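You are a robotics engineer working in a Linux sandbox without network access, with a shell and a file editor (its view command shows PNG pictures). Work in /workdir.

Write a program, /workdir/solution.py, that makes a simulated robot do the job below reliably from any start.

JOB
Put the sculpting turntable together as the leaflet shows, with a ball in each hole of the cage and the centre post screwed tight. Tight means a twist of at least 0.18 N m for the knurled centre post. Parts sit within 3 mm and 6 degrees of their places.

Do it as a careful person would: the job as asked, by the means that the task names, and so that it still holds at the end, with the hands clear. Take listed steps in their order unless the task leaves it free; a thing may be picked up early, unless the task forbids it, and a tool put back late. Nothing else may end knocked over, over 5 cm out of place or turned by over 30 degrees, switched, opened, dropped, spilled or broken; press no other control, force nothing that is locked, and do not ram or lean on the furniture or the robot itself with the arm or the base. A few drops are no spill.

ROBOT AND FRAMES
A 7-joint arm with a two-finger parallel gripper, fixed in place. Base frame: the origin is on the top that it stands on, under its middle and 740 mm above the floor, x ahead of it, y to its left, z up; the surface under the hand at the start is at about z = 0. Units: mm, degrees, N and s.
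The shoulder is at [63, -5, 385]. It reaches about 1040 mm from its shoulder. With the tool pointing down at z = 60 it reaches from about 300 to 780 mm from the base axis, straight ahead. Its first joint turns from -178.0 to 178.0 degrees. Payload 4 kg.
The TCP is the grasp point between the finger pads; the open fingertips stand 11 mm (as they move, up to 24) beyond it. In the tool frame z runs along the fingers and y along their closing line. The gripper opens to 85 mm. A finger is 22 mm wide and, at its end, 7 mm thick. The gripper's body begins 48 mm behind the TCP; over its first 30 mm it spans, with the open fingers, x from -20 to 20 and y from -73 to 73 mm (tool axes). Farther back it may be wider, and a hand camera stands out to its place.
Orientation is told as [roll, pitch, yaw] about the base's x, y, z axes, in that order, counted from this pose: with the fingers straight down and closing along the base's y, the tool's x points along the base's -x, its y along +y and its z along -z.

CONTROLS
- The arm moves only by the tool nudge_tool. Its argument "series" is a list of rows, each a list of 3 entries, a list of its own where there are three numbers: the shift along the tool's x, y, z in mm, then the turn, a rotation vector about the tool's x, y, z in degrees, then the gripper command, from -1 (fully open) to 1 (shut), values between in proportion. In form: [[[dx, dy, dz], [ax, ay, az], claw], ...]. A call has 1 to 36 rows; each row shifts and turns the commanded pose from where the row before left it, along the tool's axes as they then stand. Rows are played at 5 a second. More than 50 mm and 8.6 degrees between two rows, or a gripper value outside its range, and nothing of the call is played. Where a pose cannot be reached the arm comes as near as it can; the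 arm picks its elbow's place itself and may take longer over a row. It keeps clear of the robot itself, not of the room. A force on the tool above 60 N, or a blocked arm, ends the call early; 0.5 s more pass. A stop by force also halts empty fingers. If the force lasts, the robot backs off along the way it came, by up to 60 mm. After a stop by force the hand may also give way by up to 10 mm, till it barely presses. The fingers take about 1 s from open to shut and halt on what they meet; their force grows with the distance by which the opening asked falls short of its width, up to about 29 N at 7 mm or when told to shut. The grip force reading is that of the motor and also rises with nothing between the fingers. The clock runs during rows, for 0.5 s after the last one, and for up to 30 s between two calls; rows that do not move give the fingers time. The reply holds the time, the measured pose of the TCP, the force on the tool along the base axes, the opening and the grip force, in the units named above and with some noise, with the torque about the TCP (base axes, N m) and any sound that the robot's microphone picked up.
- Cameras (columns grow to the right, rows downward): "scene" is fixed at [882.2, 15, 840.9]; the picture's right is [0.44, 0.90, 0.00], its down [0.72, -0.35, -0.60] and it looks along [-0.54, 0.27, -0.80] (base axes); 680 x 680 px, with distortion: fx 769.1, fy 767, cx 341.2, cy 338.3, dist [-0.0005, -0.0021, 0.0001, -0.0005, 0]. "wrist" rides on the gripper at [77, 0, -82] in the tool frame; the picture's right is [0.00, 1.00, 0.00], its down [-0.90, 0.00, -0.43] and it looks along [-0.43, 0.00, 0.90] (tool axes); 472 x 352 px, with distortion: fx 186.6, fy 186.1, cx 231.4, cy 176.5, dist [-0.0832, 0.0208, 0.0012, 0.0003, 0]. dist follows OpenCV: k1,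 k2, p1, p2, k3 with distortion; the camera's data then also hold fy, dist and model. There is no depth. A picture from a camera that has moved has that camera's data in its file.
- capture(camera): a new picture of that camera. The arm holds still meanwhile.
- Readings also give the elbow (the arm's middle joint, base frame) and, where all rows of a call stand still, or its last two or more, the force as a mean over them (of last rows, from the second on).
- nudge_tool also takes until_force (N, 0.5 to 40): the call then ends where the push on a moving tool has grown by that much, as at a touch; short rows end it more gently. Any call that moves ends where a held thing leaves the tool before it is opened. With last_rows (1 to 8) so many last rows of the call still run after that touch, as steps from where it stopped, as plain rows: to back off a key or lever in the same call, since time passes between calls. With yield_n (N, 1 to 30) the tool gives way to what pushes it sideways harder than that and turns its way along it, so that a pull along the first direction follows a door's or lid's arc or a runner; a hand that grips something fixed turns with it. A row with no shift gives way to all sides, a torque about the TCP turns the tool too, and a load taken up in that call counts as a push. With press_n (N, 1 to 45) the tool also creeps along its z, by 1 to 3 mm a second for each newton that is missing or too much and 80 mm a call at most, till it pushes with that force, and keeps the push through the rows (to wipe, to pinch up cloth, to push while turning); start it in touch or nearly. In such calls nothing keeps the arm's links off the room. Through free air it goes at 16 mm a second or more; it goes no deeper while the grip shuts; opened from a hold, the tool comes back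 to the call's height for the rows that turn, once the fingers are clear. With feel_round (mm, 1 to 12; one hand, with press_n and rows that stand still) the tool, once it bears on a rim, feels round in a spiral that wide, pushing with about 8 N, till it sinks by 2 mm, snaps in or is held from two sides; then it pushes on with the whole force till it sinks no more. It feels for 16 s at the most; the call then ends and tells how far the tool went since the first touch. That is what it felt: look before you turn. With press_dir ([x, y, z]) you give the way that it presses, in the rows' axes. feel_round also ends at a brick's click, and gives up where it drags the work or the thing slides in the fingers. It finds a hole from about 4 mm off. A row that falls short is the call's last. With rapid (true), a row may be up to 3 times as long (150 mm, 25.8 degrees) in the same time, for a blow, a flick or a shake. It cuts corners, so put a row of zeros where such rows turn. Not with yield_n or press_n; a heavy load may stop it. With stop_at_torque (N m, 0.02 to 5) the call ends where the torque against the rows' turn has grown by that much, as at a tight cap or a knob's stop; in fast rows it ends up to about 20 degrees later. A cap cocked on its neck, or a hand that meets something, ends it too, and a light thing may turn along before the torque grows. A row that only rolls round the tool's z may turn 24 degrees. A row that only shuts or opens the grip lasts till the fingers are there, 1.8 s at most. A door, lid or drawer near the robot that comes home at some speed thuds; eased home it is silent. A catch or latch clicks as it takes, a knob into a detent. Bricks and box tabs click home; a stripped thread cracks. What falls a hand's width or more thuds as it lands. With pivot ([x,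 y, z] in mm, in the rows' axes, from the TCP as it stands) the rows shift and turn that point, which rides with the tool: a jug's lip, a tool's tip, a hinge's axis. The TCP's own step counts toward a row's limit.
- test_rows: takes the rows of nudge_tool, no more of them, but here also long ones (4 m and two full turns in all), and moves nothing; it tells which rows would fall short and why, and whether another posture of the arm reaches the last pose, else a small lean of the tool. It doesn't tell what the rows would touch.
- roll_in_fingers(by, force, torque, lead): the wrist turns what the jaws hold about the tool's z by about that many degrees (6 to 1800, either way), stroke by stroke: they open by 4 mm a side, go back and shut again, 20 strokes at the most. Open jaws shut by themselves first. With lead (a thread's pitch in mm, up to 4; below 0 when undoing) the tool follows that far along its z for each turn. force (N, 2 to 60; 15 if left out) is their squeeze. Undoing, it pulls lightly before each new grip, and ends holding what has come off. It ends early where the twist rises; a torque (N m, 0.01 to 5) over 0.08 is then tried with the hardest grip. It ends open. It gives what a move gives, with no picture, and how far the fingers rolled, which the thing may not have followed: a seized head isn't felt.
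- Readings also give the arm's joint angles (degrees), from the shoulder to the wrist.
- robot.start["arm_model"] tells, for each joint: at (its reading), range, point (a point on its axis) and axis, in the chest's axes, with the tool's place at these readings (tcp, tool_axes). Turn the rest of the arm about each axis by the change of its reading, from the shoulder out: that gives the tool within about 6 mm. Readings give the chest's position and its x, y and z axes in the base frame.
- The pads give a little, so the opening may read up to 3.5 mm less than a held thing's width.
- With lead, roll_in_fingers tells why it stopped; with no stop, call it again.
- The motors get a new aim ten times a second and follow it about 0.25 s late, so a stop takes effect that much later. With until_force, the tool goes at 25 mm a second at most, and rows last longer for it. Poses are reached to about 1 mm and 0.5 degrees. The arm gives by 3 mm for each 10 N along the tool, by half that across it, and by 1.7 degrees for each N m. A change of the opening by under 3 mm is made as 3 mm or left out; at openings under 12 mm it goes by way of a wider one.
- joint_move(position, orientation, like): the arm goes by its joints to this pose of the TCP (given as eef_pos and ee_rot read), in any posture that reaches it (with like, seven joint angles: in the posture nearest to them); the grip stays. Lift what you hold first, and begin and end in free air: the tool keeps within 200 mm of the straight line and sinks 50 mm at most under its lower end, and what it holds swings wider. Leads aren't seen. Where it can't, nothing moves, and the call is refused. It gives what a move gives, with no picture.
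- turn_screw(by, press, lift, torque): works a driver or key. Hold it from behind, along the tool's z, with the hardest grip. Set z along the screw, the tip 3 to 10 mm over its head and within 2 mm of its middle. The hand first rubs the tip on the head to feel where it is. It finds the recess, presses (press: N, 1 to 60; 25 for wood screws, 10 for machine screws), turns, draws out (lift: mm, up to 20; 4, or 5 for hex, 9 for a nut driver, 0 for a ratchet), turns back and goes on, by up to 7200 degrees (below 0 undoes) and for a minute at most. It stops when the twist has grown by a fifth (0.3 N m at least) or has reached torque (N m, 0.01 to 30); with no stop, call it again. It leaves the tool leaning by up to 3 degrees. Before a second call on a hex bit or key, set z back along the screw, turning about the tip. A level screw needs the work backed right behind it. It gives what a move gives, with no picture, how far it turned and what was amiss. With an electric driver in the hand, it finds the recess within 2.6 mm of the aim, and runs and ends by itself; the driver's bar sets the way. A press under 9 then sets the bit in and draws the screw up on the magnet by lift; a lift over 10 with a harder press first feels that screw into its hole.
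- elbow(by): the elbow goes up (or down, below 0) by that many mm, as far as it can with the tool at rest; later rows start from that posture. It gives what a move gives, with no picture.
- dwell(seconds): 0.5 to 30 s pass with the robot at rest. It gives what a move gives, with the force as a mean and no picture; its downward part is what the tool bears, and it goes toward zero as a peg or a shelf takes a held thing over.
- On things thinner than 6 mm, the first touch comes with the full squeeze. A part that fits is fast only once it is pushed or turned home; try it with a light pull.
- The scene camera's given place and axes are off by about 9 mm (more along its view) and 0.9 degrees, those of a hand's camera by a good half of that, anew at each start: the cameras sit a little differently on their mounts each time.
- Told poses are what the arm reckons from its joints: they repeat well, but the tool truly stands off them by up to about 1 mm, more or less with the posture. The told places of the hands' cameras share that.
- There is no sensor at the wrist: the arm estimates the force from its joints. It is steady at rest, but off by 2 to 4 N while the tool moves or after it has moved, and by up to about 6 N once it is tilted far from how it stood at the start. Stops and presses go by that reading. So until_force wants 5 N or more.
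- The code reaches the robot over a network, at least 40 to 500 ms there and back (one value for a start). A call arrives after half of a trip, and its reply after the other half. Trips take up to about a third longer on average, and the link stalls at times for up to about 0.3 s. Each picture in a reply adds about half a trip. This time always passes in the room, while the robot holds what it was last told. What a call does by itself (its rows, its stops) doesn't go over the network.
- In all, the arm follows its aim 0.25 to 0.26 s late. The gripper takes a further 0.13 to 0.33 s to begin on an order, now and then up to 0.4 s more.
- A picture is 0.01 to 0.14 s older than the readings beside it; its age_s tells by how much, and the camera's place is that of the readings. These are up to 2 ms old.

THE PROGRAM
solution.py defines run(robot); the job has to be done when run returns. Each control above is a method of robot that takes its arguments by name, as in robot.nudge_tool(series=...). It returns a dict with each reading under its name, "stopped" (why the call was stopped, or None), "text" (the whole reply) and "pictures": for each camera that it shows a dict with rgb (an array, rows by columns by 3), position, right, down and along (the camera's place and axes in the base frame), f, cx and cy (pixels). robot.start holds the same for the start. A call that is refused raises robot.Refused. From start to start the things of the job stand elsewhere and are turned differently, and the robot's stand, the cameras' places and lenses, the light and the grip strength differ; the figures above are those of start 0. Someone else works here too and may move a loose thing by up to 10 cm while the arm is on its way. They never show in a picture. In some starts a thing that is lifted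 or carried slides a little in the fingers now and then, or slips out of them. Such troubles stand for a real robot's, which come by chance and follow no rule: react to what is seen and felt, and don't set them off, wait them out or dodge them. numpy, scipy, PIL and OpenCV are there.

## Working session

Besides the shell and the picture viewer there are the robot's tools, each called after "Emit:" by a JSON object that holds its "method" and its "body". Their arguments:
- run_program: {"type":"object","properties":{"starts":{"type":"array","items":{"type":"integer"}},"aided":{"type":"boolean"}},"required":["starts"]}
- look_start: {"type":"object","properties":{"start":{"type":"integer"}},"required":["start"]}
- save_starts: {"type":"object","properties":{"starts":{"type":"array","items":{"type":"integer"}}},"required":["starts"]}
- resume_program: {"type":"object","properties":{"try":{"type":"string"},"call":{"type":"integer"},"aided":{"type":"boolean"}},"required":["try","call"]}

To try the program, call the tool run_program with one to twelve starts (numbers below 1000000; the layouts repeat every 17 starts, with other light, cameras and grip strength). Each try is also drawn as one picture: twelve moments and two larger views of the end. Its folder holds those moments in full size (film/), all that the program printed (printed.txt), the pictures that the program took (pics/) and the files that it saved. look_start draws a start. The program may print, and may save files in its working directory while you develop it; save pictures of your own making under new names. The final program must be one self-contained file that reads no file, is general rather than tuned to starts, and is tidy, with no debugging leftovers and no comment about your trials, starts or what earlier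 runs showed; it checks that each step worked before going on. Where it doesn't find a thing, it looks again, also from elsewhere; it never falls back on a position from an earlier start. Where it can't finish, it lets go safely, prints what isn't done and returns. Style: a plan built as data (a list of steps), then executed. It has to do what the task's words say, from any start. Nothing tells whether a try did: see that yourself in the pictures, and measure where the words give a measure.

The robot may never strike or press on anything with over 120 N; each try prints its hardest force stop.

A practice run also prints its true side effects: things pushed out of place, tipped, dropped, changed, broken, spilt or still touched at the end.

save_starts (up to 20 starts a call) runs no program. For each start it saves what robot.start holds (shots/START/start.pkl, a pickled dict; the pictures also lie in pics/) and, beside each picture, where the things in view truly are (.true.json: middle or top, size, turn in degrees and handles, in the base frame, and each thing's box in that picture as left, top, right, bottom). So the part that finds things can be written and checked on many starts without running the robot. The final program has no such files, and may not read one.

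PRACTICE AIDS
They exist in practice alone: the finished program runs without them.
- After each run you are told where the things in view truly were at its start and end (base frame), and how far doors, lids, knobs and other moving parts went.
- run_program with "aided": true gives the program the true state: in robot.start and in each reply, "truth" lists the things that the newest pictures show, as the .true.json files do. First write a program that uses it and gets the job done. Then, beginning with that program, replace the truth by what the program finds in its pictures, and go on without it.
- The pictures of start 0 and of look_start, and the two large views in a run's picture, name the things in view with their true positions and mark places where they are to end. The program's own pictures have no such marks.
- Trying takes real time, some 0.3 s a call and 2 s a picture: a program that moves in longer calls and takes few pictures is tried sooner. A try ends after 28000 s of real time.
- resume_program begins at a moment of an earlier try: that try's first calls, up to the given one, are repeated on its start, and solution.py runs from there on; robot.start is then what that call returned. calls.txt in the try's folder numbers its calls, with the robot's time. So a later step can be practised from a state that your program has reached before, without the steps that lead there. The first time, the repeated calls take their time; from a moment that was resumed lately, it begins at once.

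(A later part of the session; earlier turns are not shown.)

View /workdir/pics/m_scene0.png

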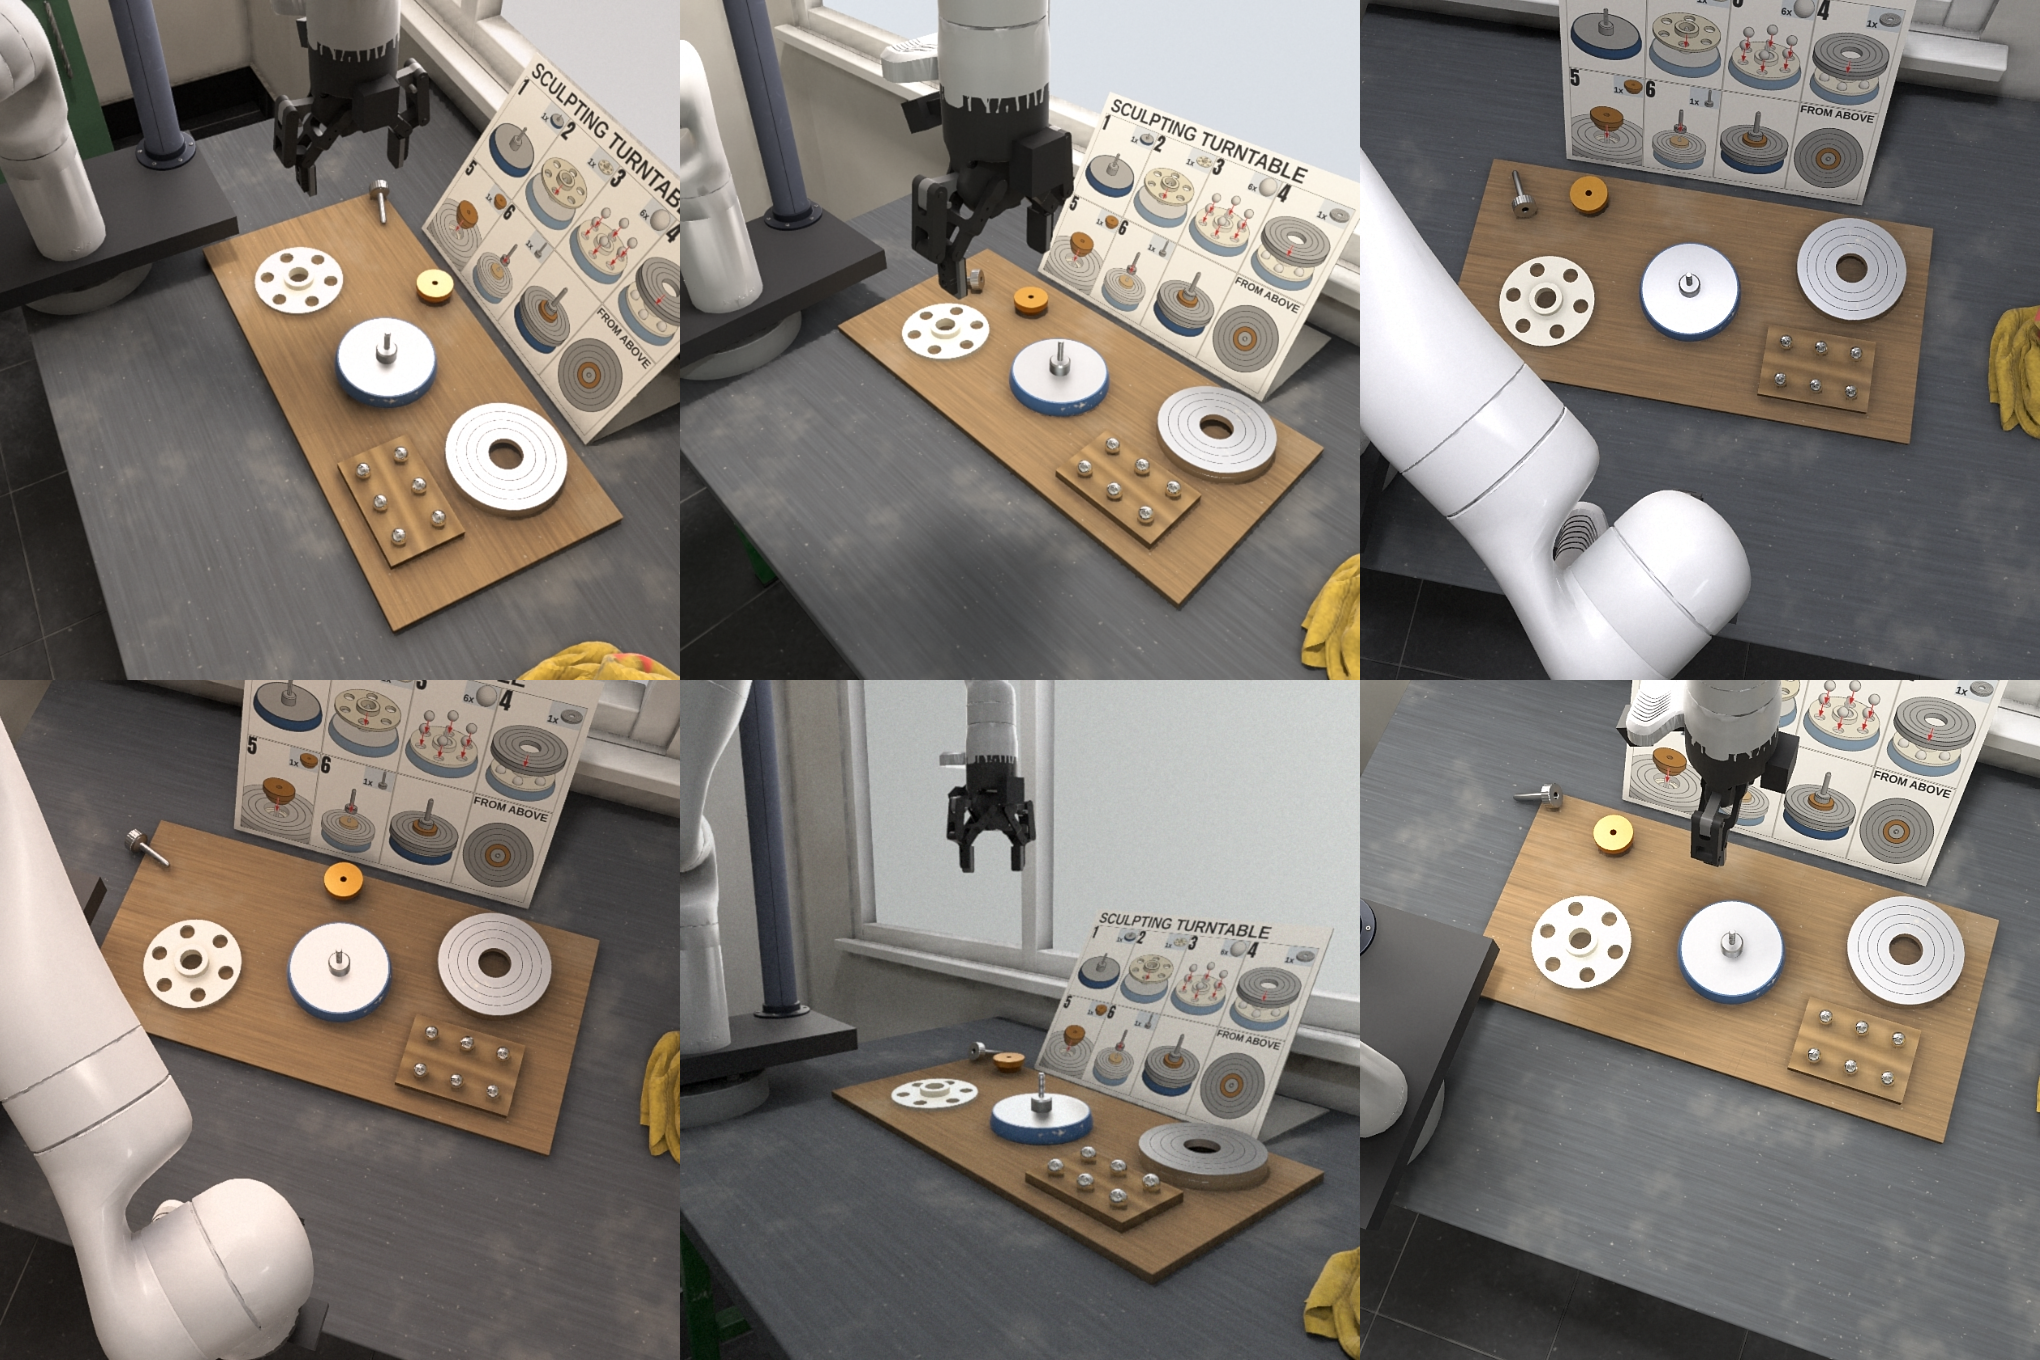

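View /workdir/pics/m_scene6.png

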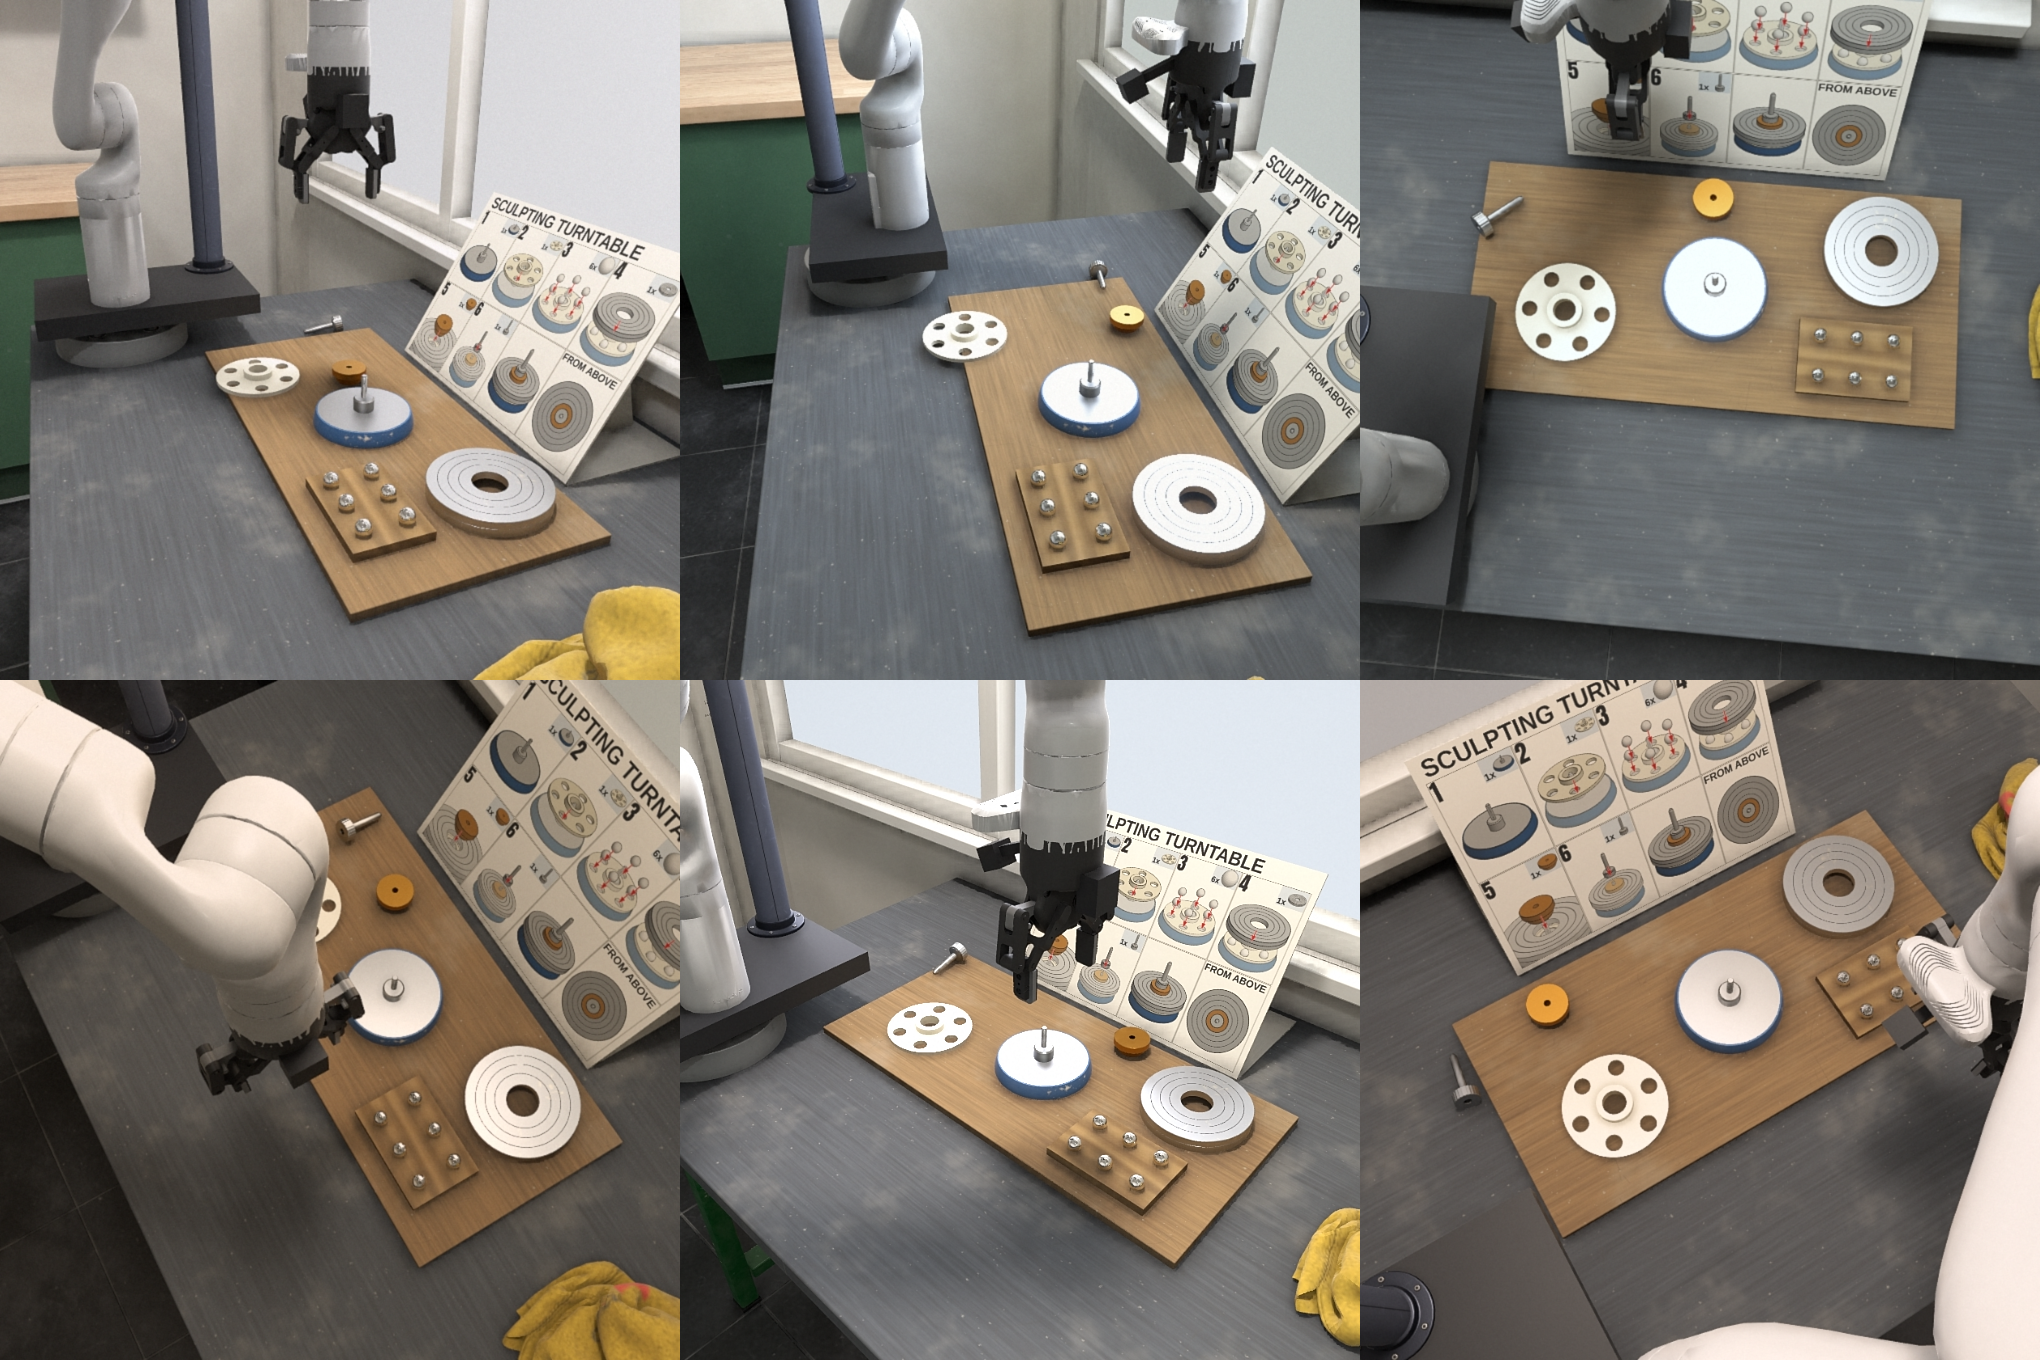

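View /workdir/pics/m_scene12.png

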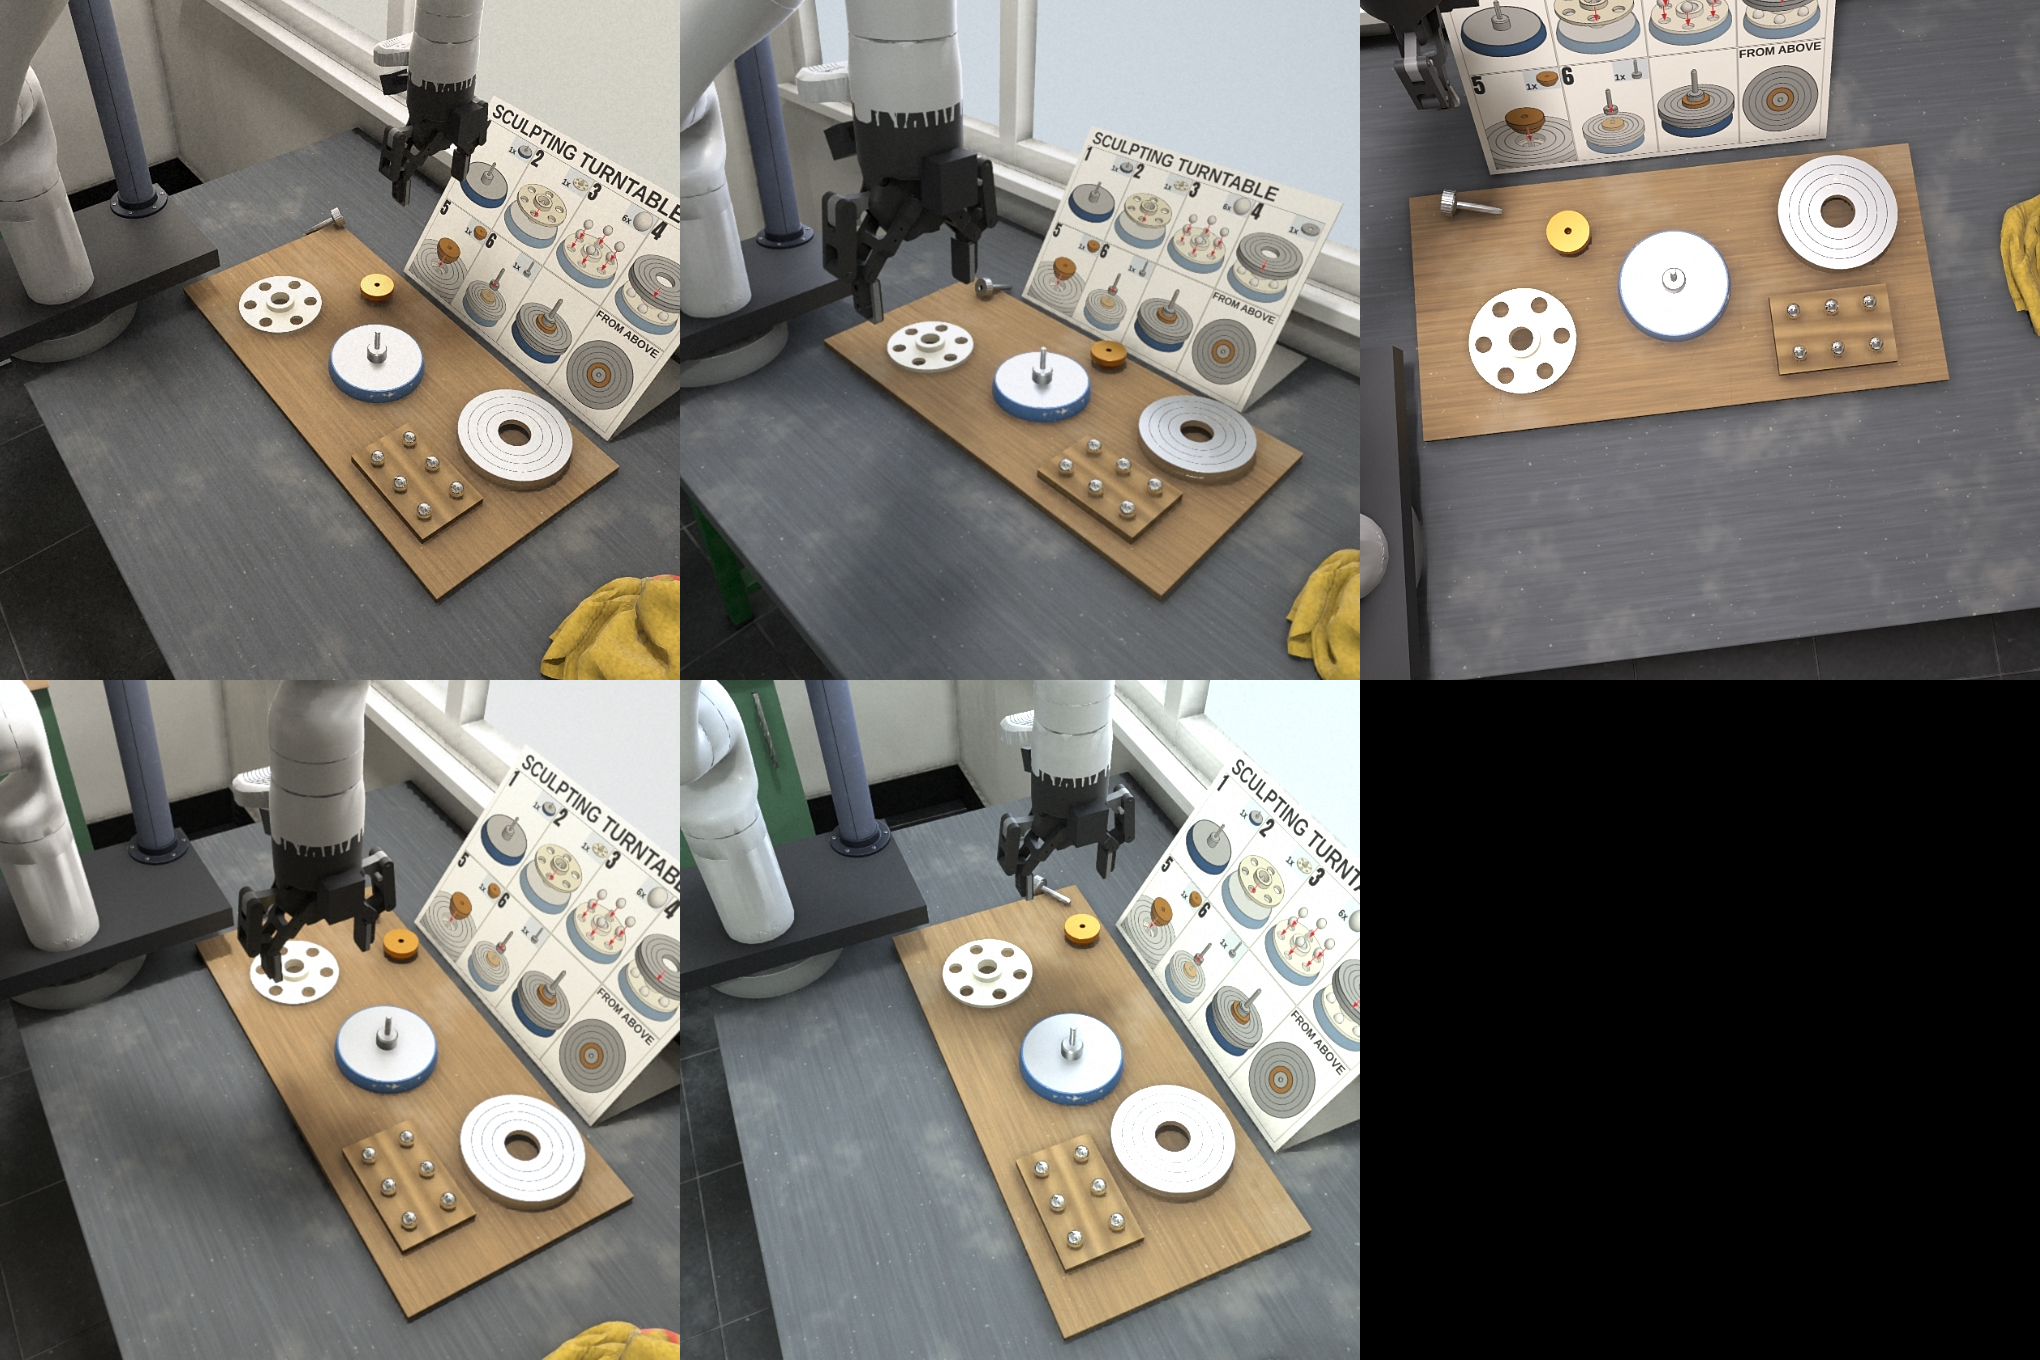

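View /workdir/pics/m_wrist.png

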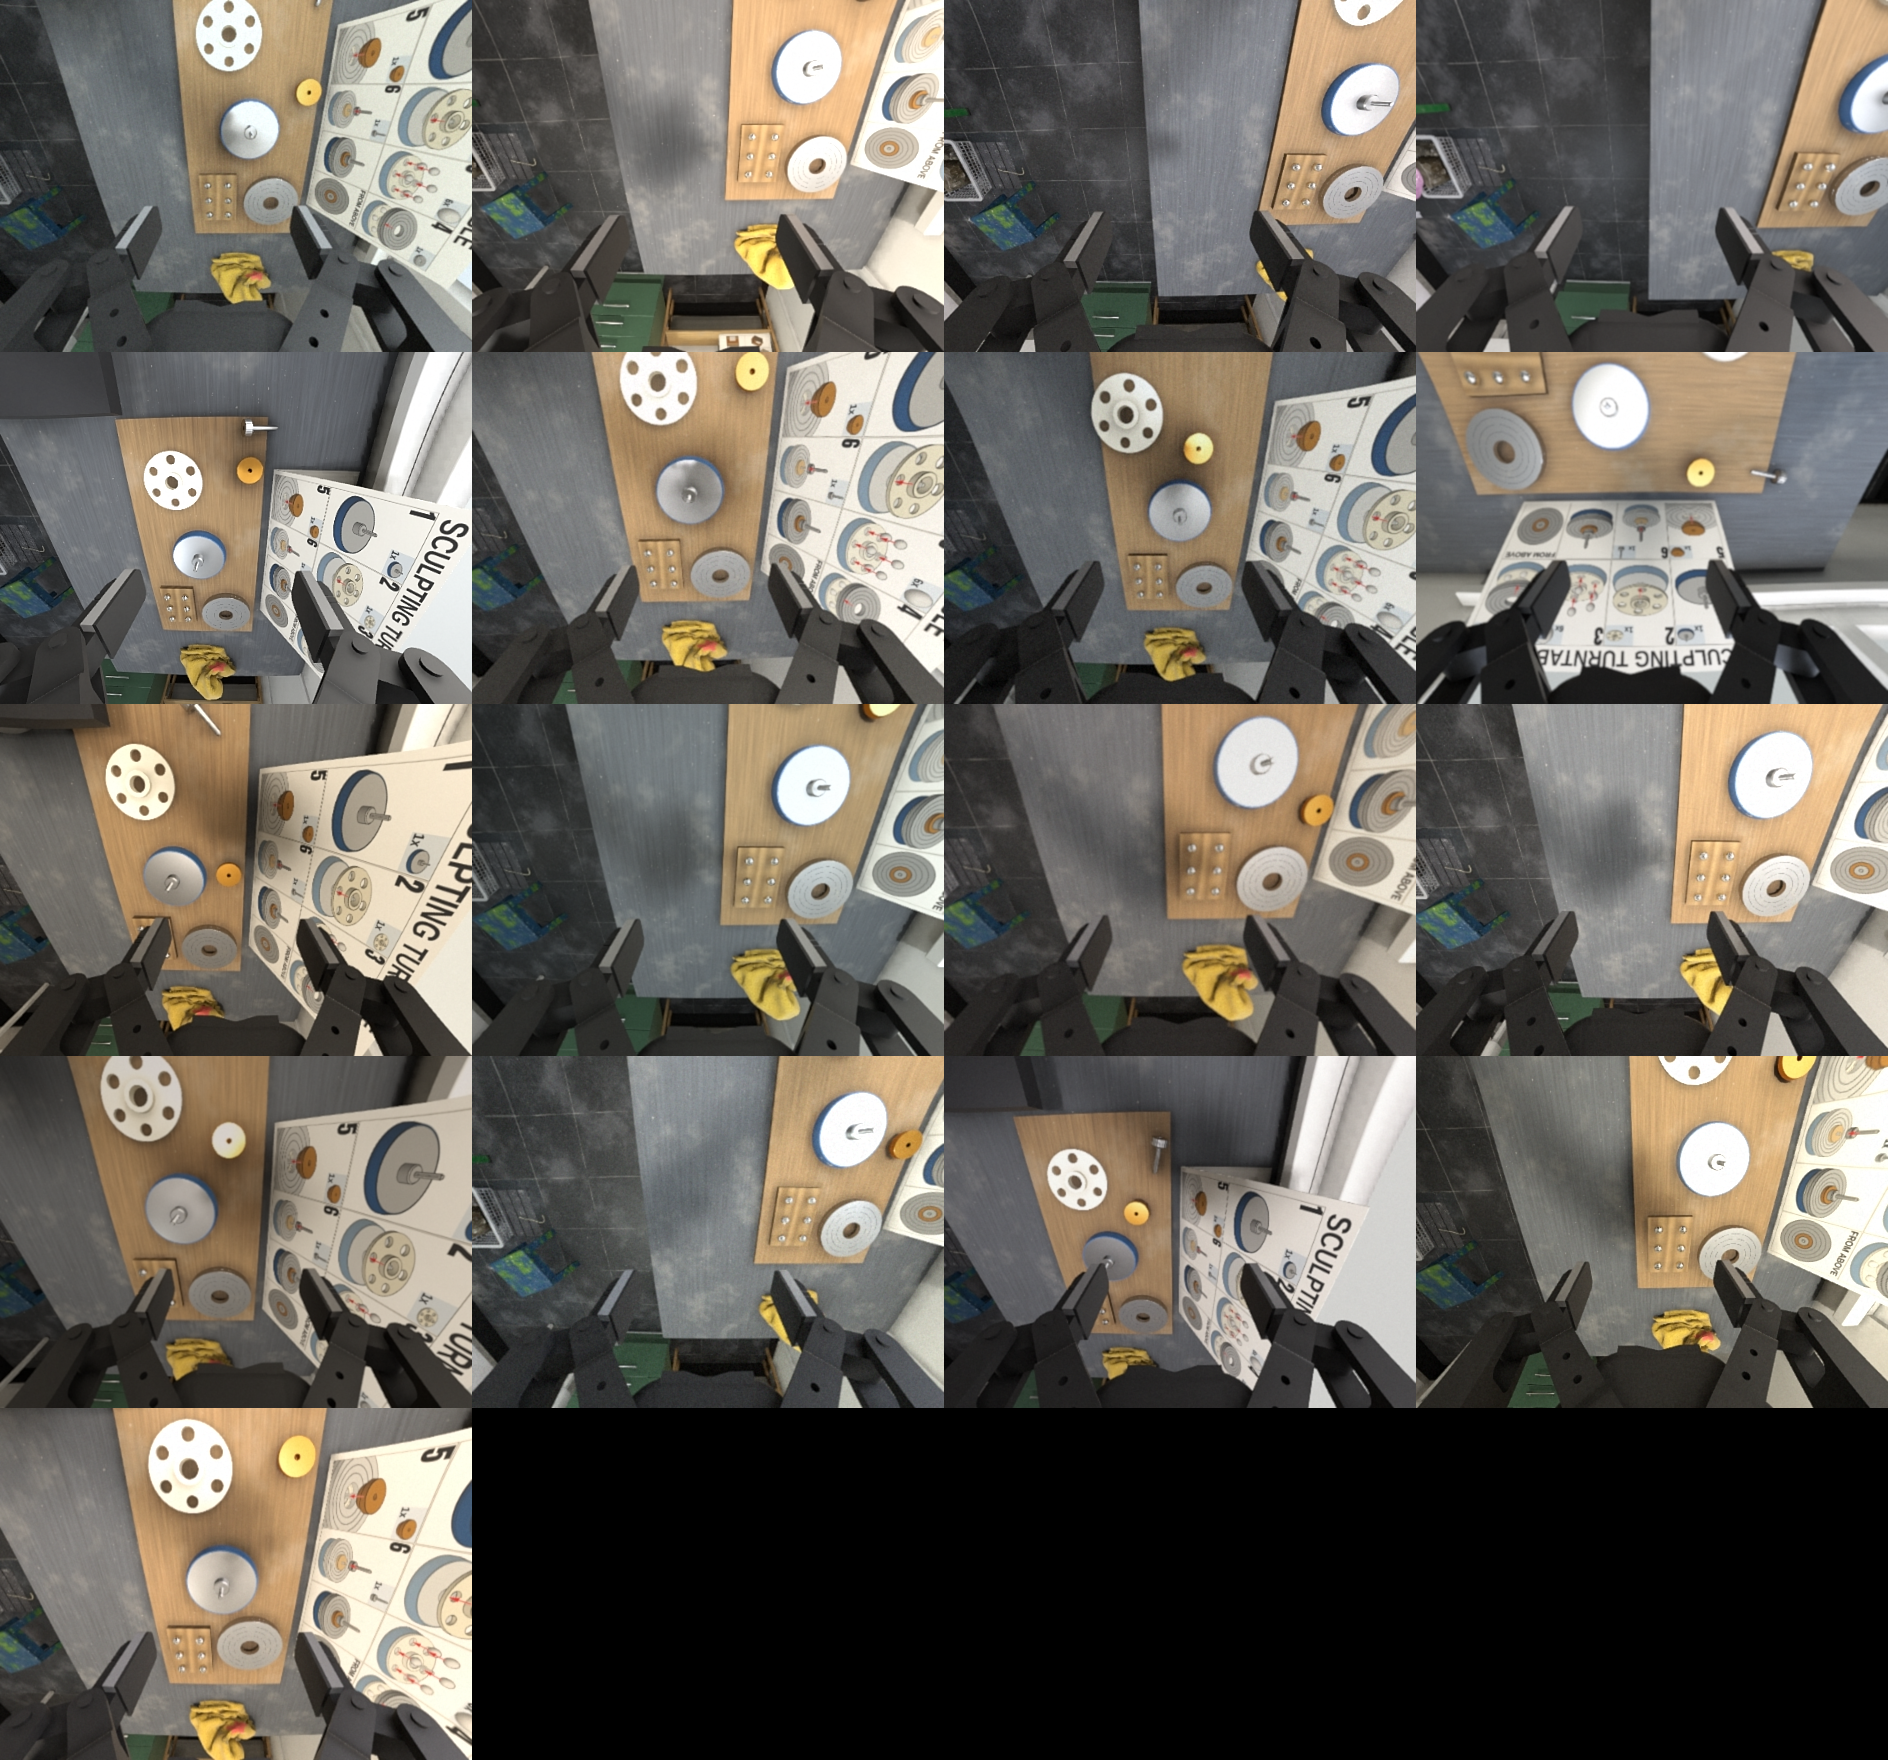

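```bash
cd /workdir; cat > lib0.py <<'E'
import pickle,json,numpy as np,cv2
from PIL import Image
def proj(p,P):
    P=np.asarray(P,float); d=P-np.asarray(p['position'])
    z=d@np.asarray(p['along']); x=d@np.asarray(p['right'])/z; y=d@np.asarray(p['down'])/z
    k1,k2,p1,p2,k3=p['dist']; r2=x*x+y*y; g=1+k1*r2+k2*r2*r2+k3*r2**3
    xd=x*g+2*p1*x*y+p2*(r2+2*x*x); yd=y*g+p1*(r2+2*y*y)+2*p2*x*y
    return np.stack([p['f']*xd+p['cx'],p['fy']*yd+p['cy']],-1)
def start(i): return pickle.load(open(f'/workdir/shots/{i}/start.pkl','rb'))
E
python3 -c "
from lib0 import *
out=[]
for i,cx,cy in [(1,430,535),(11,430,585)]:
    p=start(i)['pictures']['scene']
    u,v=np.meshgrid(np.linspace(-240,240,1600),np.linspace(330,-10,1100))
    a=np.arctan2(265,140)
    P=np.stack([cx+u,cy-96+v*np.cos(a),v*np.sin(a)],-1)
    q=proj(p,P).astype(np.float32)
    out.append(cv2.remap(p['rgb'],q[...,0],q[...,1],cv2.INTER_CUBIC))
Image.fromarray(np.vstack(out)).resize((1400,1925)).save('pics/leaf.png')
"
```

```text
(no output)
```

View /workdir/pics/leaf.png

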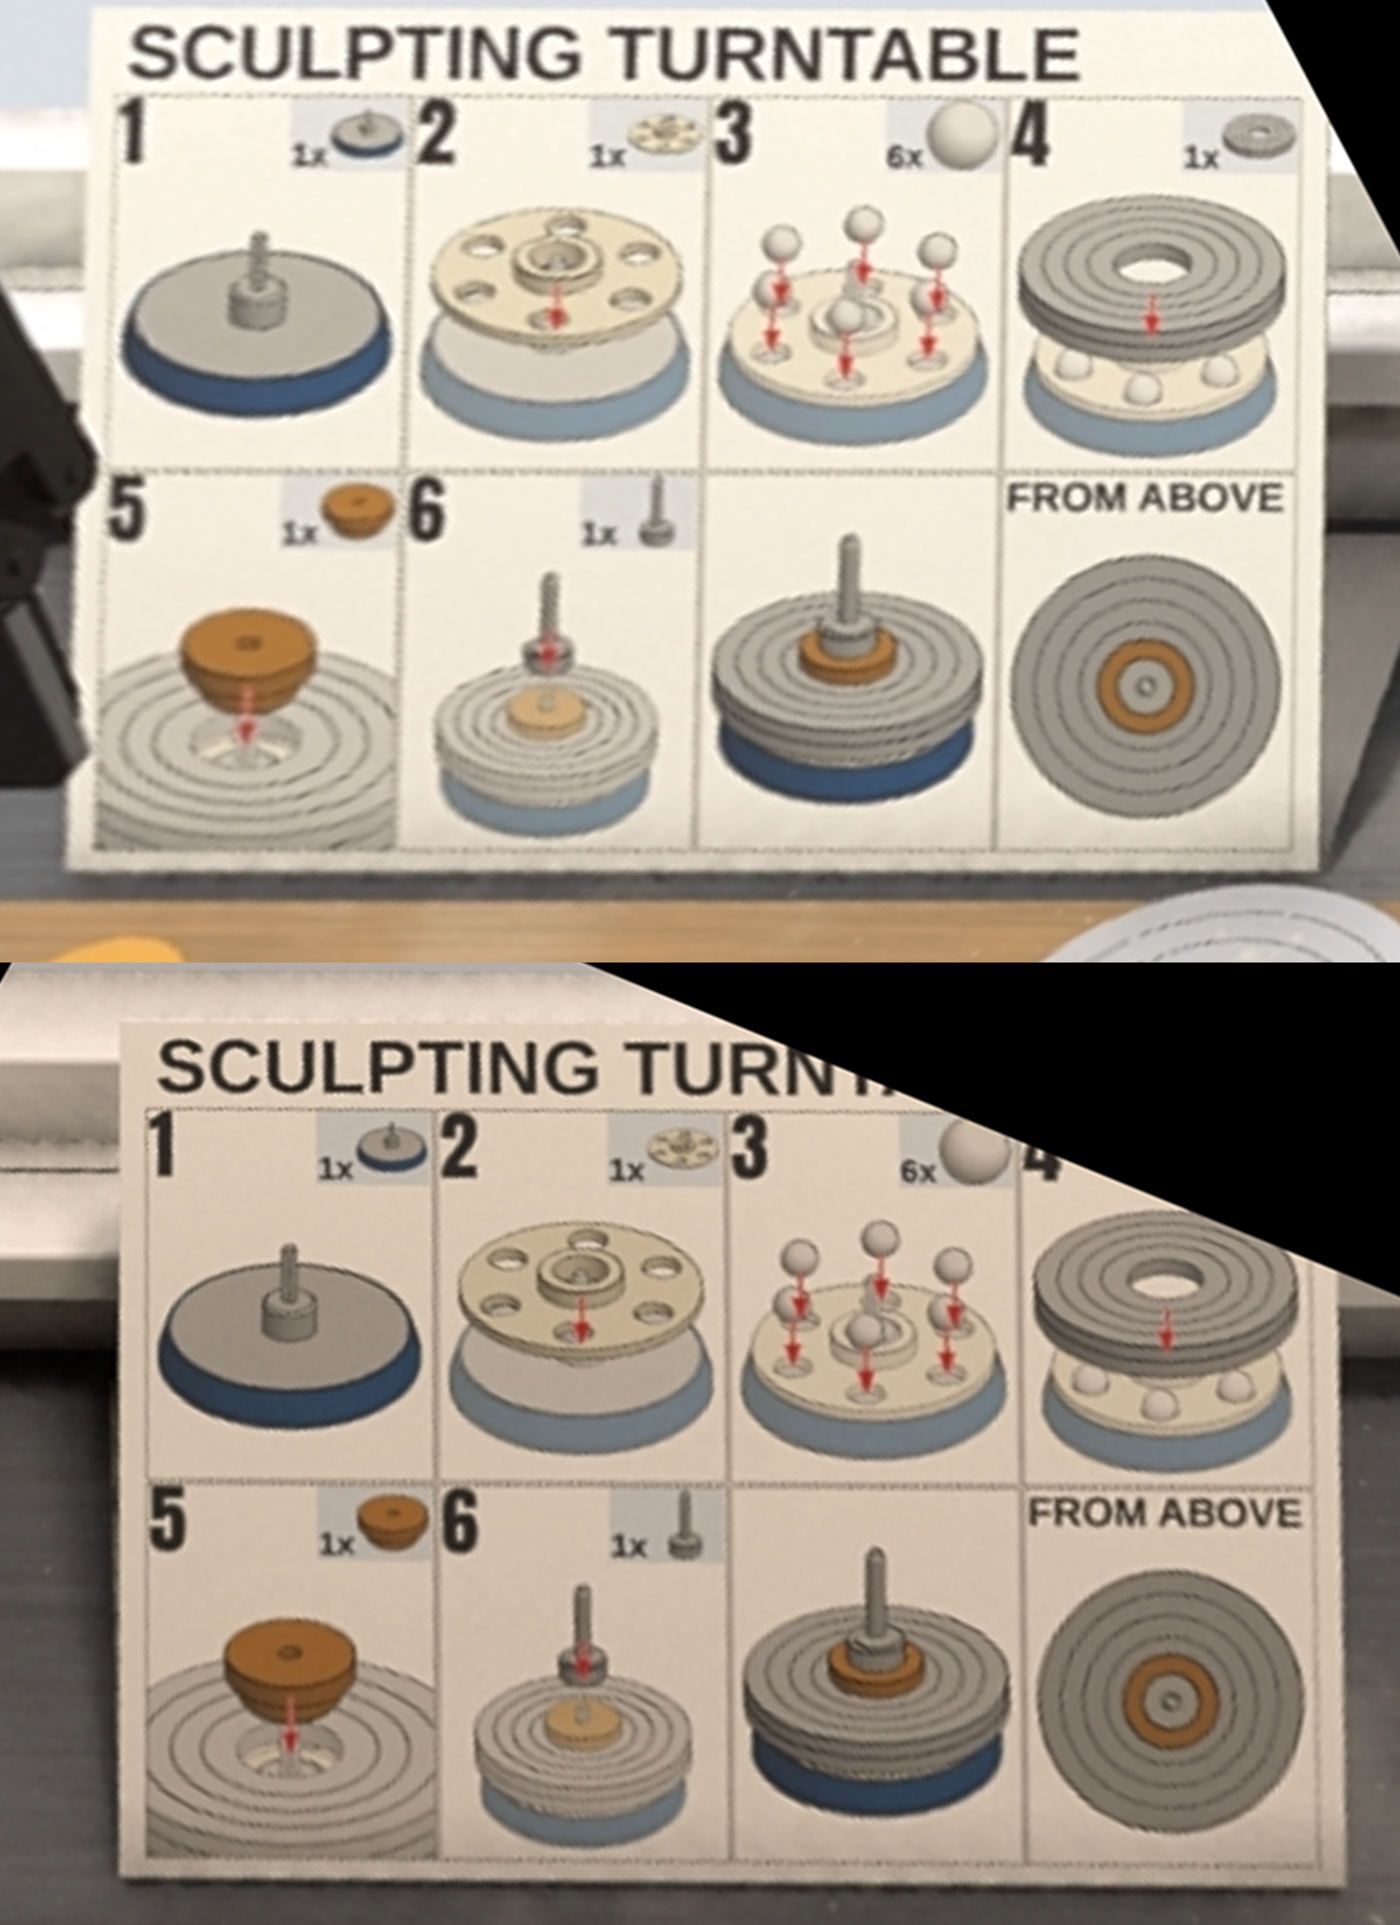

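```bash
cd /workdir; python3 -c "
from lib0 import *
names=['white ball cage','blue turntable foot','aluminium turntable plate','bronze bush','knurled centre post','steel ball']
rows=[]
for i in [4,6,7,13]:
    p=start(i)['pictures']['scene']
    t=json.load(open(f'shots/{i}/pics/000_scene.true.json'))['things']
    row=[]
    for n in names:
        x=[a for a in t if a['name']==n][0]
        l,tp,r,b=x['box']; cx=(l+r)/2; cy=(tp+b)/2; s=max(r-l,b-tp)*0.6+3
        M=np.array([[s/160,0,cx-s],[0,s/160,cy-s]])
        row.append(cv2.warpAffine(p['rgb'],M,(320,320),flags=cv2.INTER_CUBIC|cv2.WARP_INVERSE_MAP))
    rows.append(np.hstack(row))
Image.fromarray(np.vstack(rows)).save('pics/parts.png')
"
```

```text
(no output)
```

View /workdir/pics/parts.png

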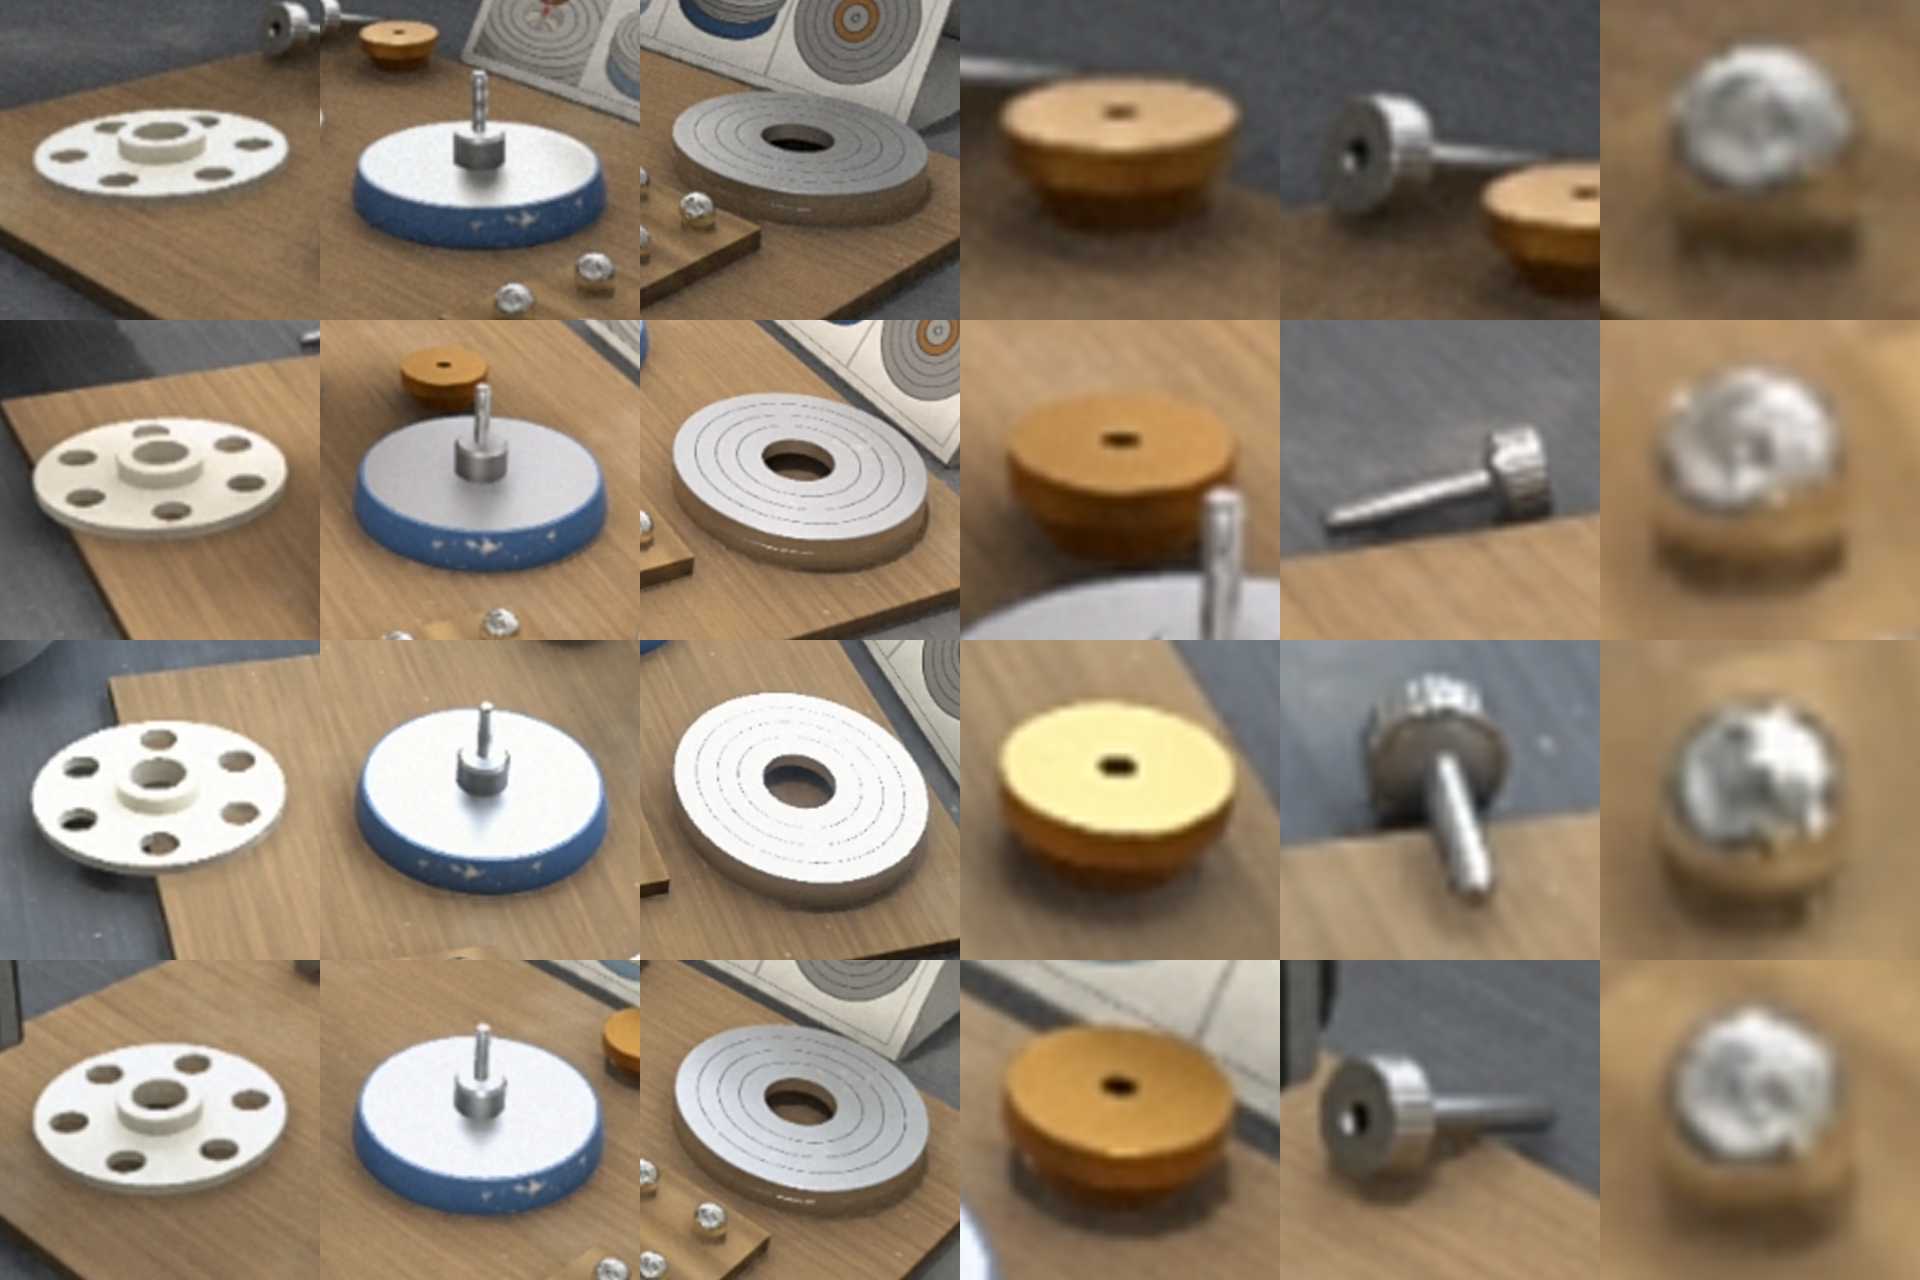

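```bash
cd /workdir
cat > devlib.py <<'E'
import numpy as np, pickle, time
from scipy.spatial.transform import Rotation as Rot
R0=np.diag([-1.,1,-1])
def rot_of(r): return Rot.from_euler('xyz',r['ee_rot'],degrees=True).as_matrix()@R0
def down(yaw): return Rot.from_euler('z',yaw,degrees=True).as_matrix()@R0
class A:
    def __init__(s,robot):
        s.r=robot; s.last=robot.start; s.claw=-1.; s.n=0
    @property
    def p(s): return np.array(s.last['eef_pos'])
    @property
    def R(s): return rot_of(s.last)
    def show(s,tag=''):
        l=s.last
        print(tag,'t',l['clock'],l['eef_pos'],l['ee_rot'],'F',l['contact_force'],'T',l['torque'],'op',l['opening'],'ff',l['finger_force'],'q',l['joint angles'],'stop',l['stopped'],list(l.get('pictures',{}) or {}))
    def rows(s,p,R,step=45,turn=8):
        p0,Ra=s.p,s.R
        rv=Rot.from_matrix(Ra.T@R).as_rotvec(degrees=True)
        n=max(1,int(np.ceil(max(np.linalg.norm(p-p0)/step,np.linalg.norm(rv)/turn))))
        out=[];Rc=Ra
        for i in range(n):
            out.append([(Rc.T@(p-p0)/n).tolist(),(rv/n).tolist(),s.claw])
            Rc=Rc@Rot.from_rotvec(rv/n,degrees=True).as_matrix()
        return out
    def go(s,p,R=None,step=45,turn=8,**k):
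        R=s.R if R is None else R
        rows=s.rows(np.array(p,float),R,step,turn)
        while rows:
            s.last=s.r.nudge_tool(series=rows[:36],**k); rows=rows[36:]
            if s.last['stopped']: break
        return s.last
    def grip(s,c,n=1):
        s.claw=c
        s.last=s.r.nudge_tool(series=[[[0,0,0],[0,0,0],c]]*n); return s.last
    def snap(s,name,cam='wrist'):
        r=s.r.capture(camera=cam)
        pickle.dump(r,open(f'{name}.pkl','wb')); return r
def truth(r,name): return [t for t in r['truth'] if name in t['name']]
E
cat > solution.py <<'E'
import sys,os
sys.path.insert(0,'/workdir')
print(os.getcwd(), os.path.exists('/workdir/devlib.py'))
from devlib import *
def run(robot):
    a=A(robot)
    print(robot.start['truth'])
    a.go([380,318,200],down(0)); a.show(); print(a.last['text']); print(a.last.keys())
    for yaw in (0,-60,-120,-180):
        a.go([380,318,130],down(yaw)); a.show(f'foot{yaw}')
        a.go([380,318,130],down(yaw)); a.show(f'foot{yaw}')
        r=a.snap(f'foot{-yaw}')
    print(r['text'])
    a.go([195,273,130],down(-90)); a.go([195,273,70],down(-90)); a.show(); a.snap('cage')
    a.go([195,273,130],down(-90))
    a.go([298,437,130],down(0)); a.go([298,437,70],down(0)); a.show(); a.snap('bush')
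    a.go([113,447,130],down(0)); a.go([113,447,70],down(0)); a.show(); a.snap('post')
    a.go([113,447,150],down(0)); 
    a.go([569,381,150],down(-20)); a.go([569,381,80],down(-20));a.show(); a.snap('plate')
    a.go([560,243,80],down(-20));a.show(); a.snap('balls')
    a.go([560,243,150],down(-20));
    a.go([400,215,150],down(-20))
    for c in (-1,-.5,0,.25,.5,.75,1):
        a.go([400,215,45],down(-20))
        a.grip(c); a.show(f'grip {c}')
        a.snap(f'grip{c}')
        a.go([400,215,15],down(-20),step=2,until_force=6); a.show('touch'); print(a.last['text'])
    a.go([400,215,100],down(-20))
E
```

```text
(no output)
```

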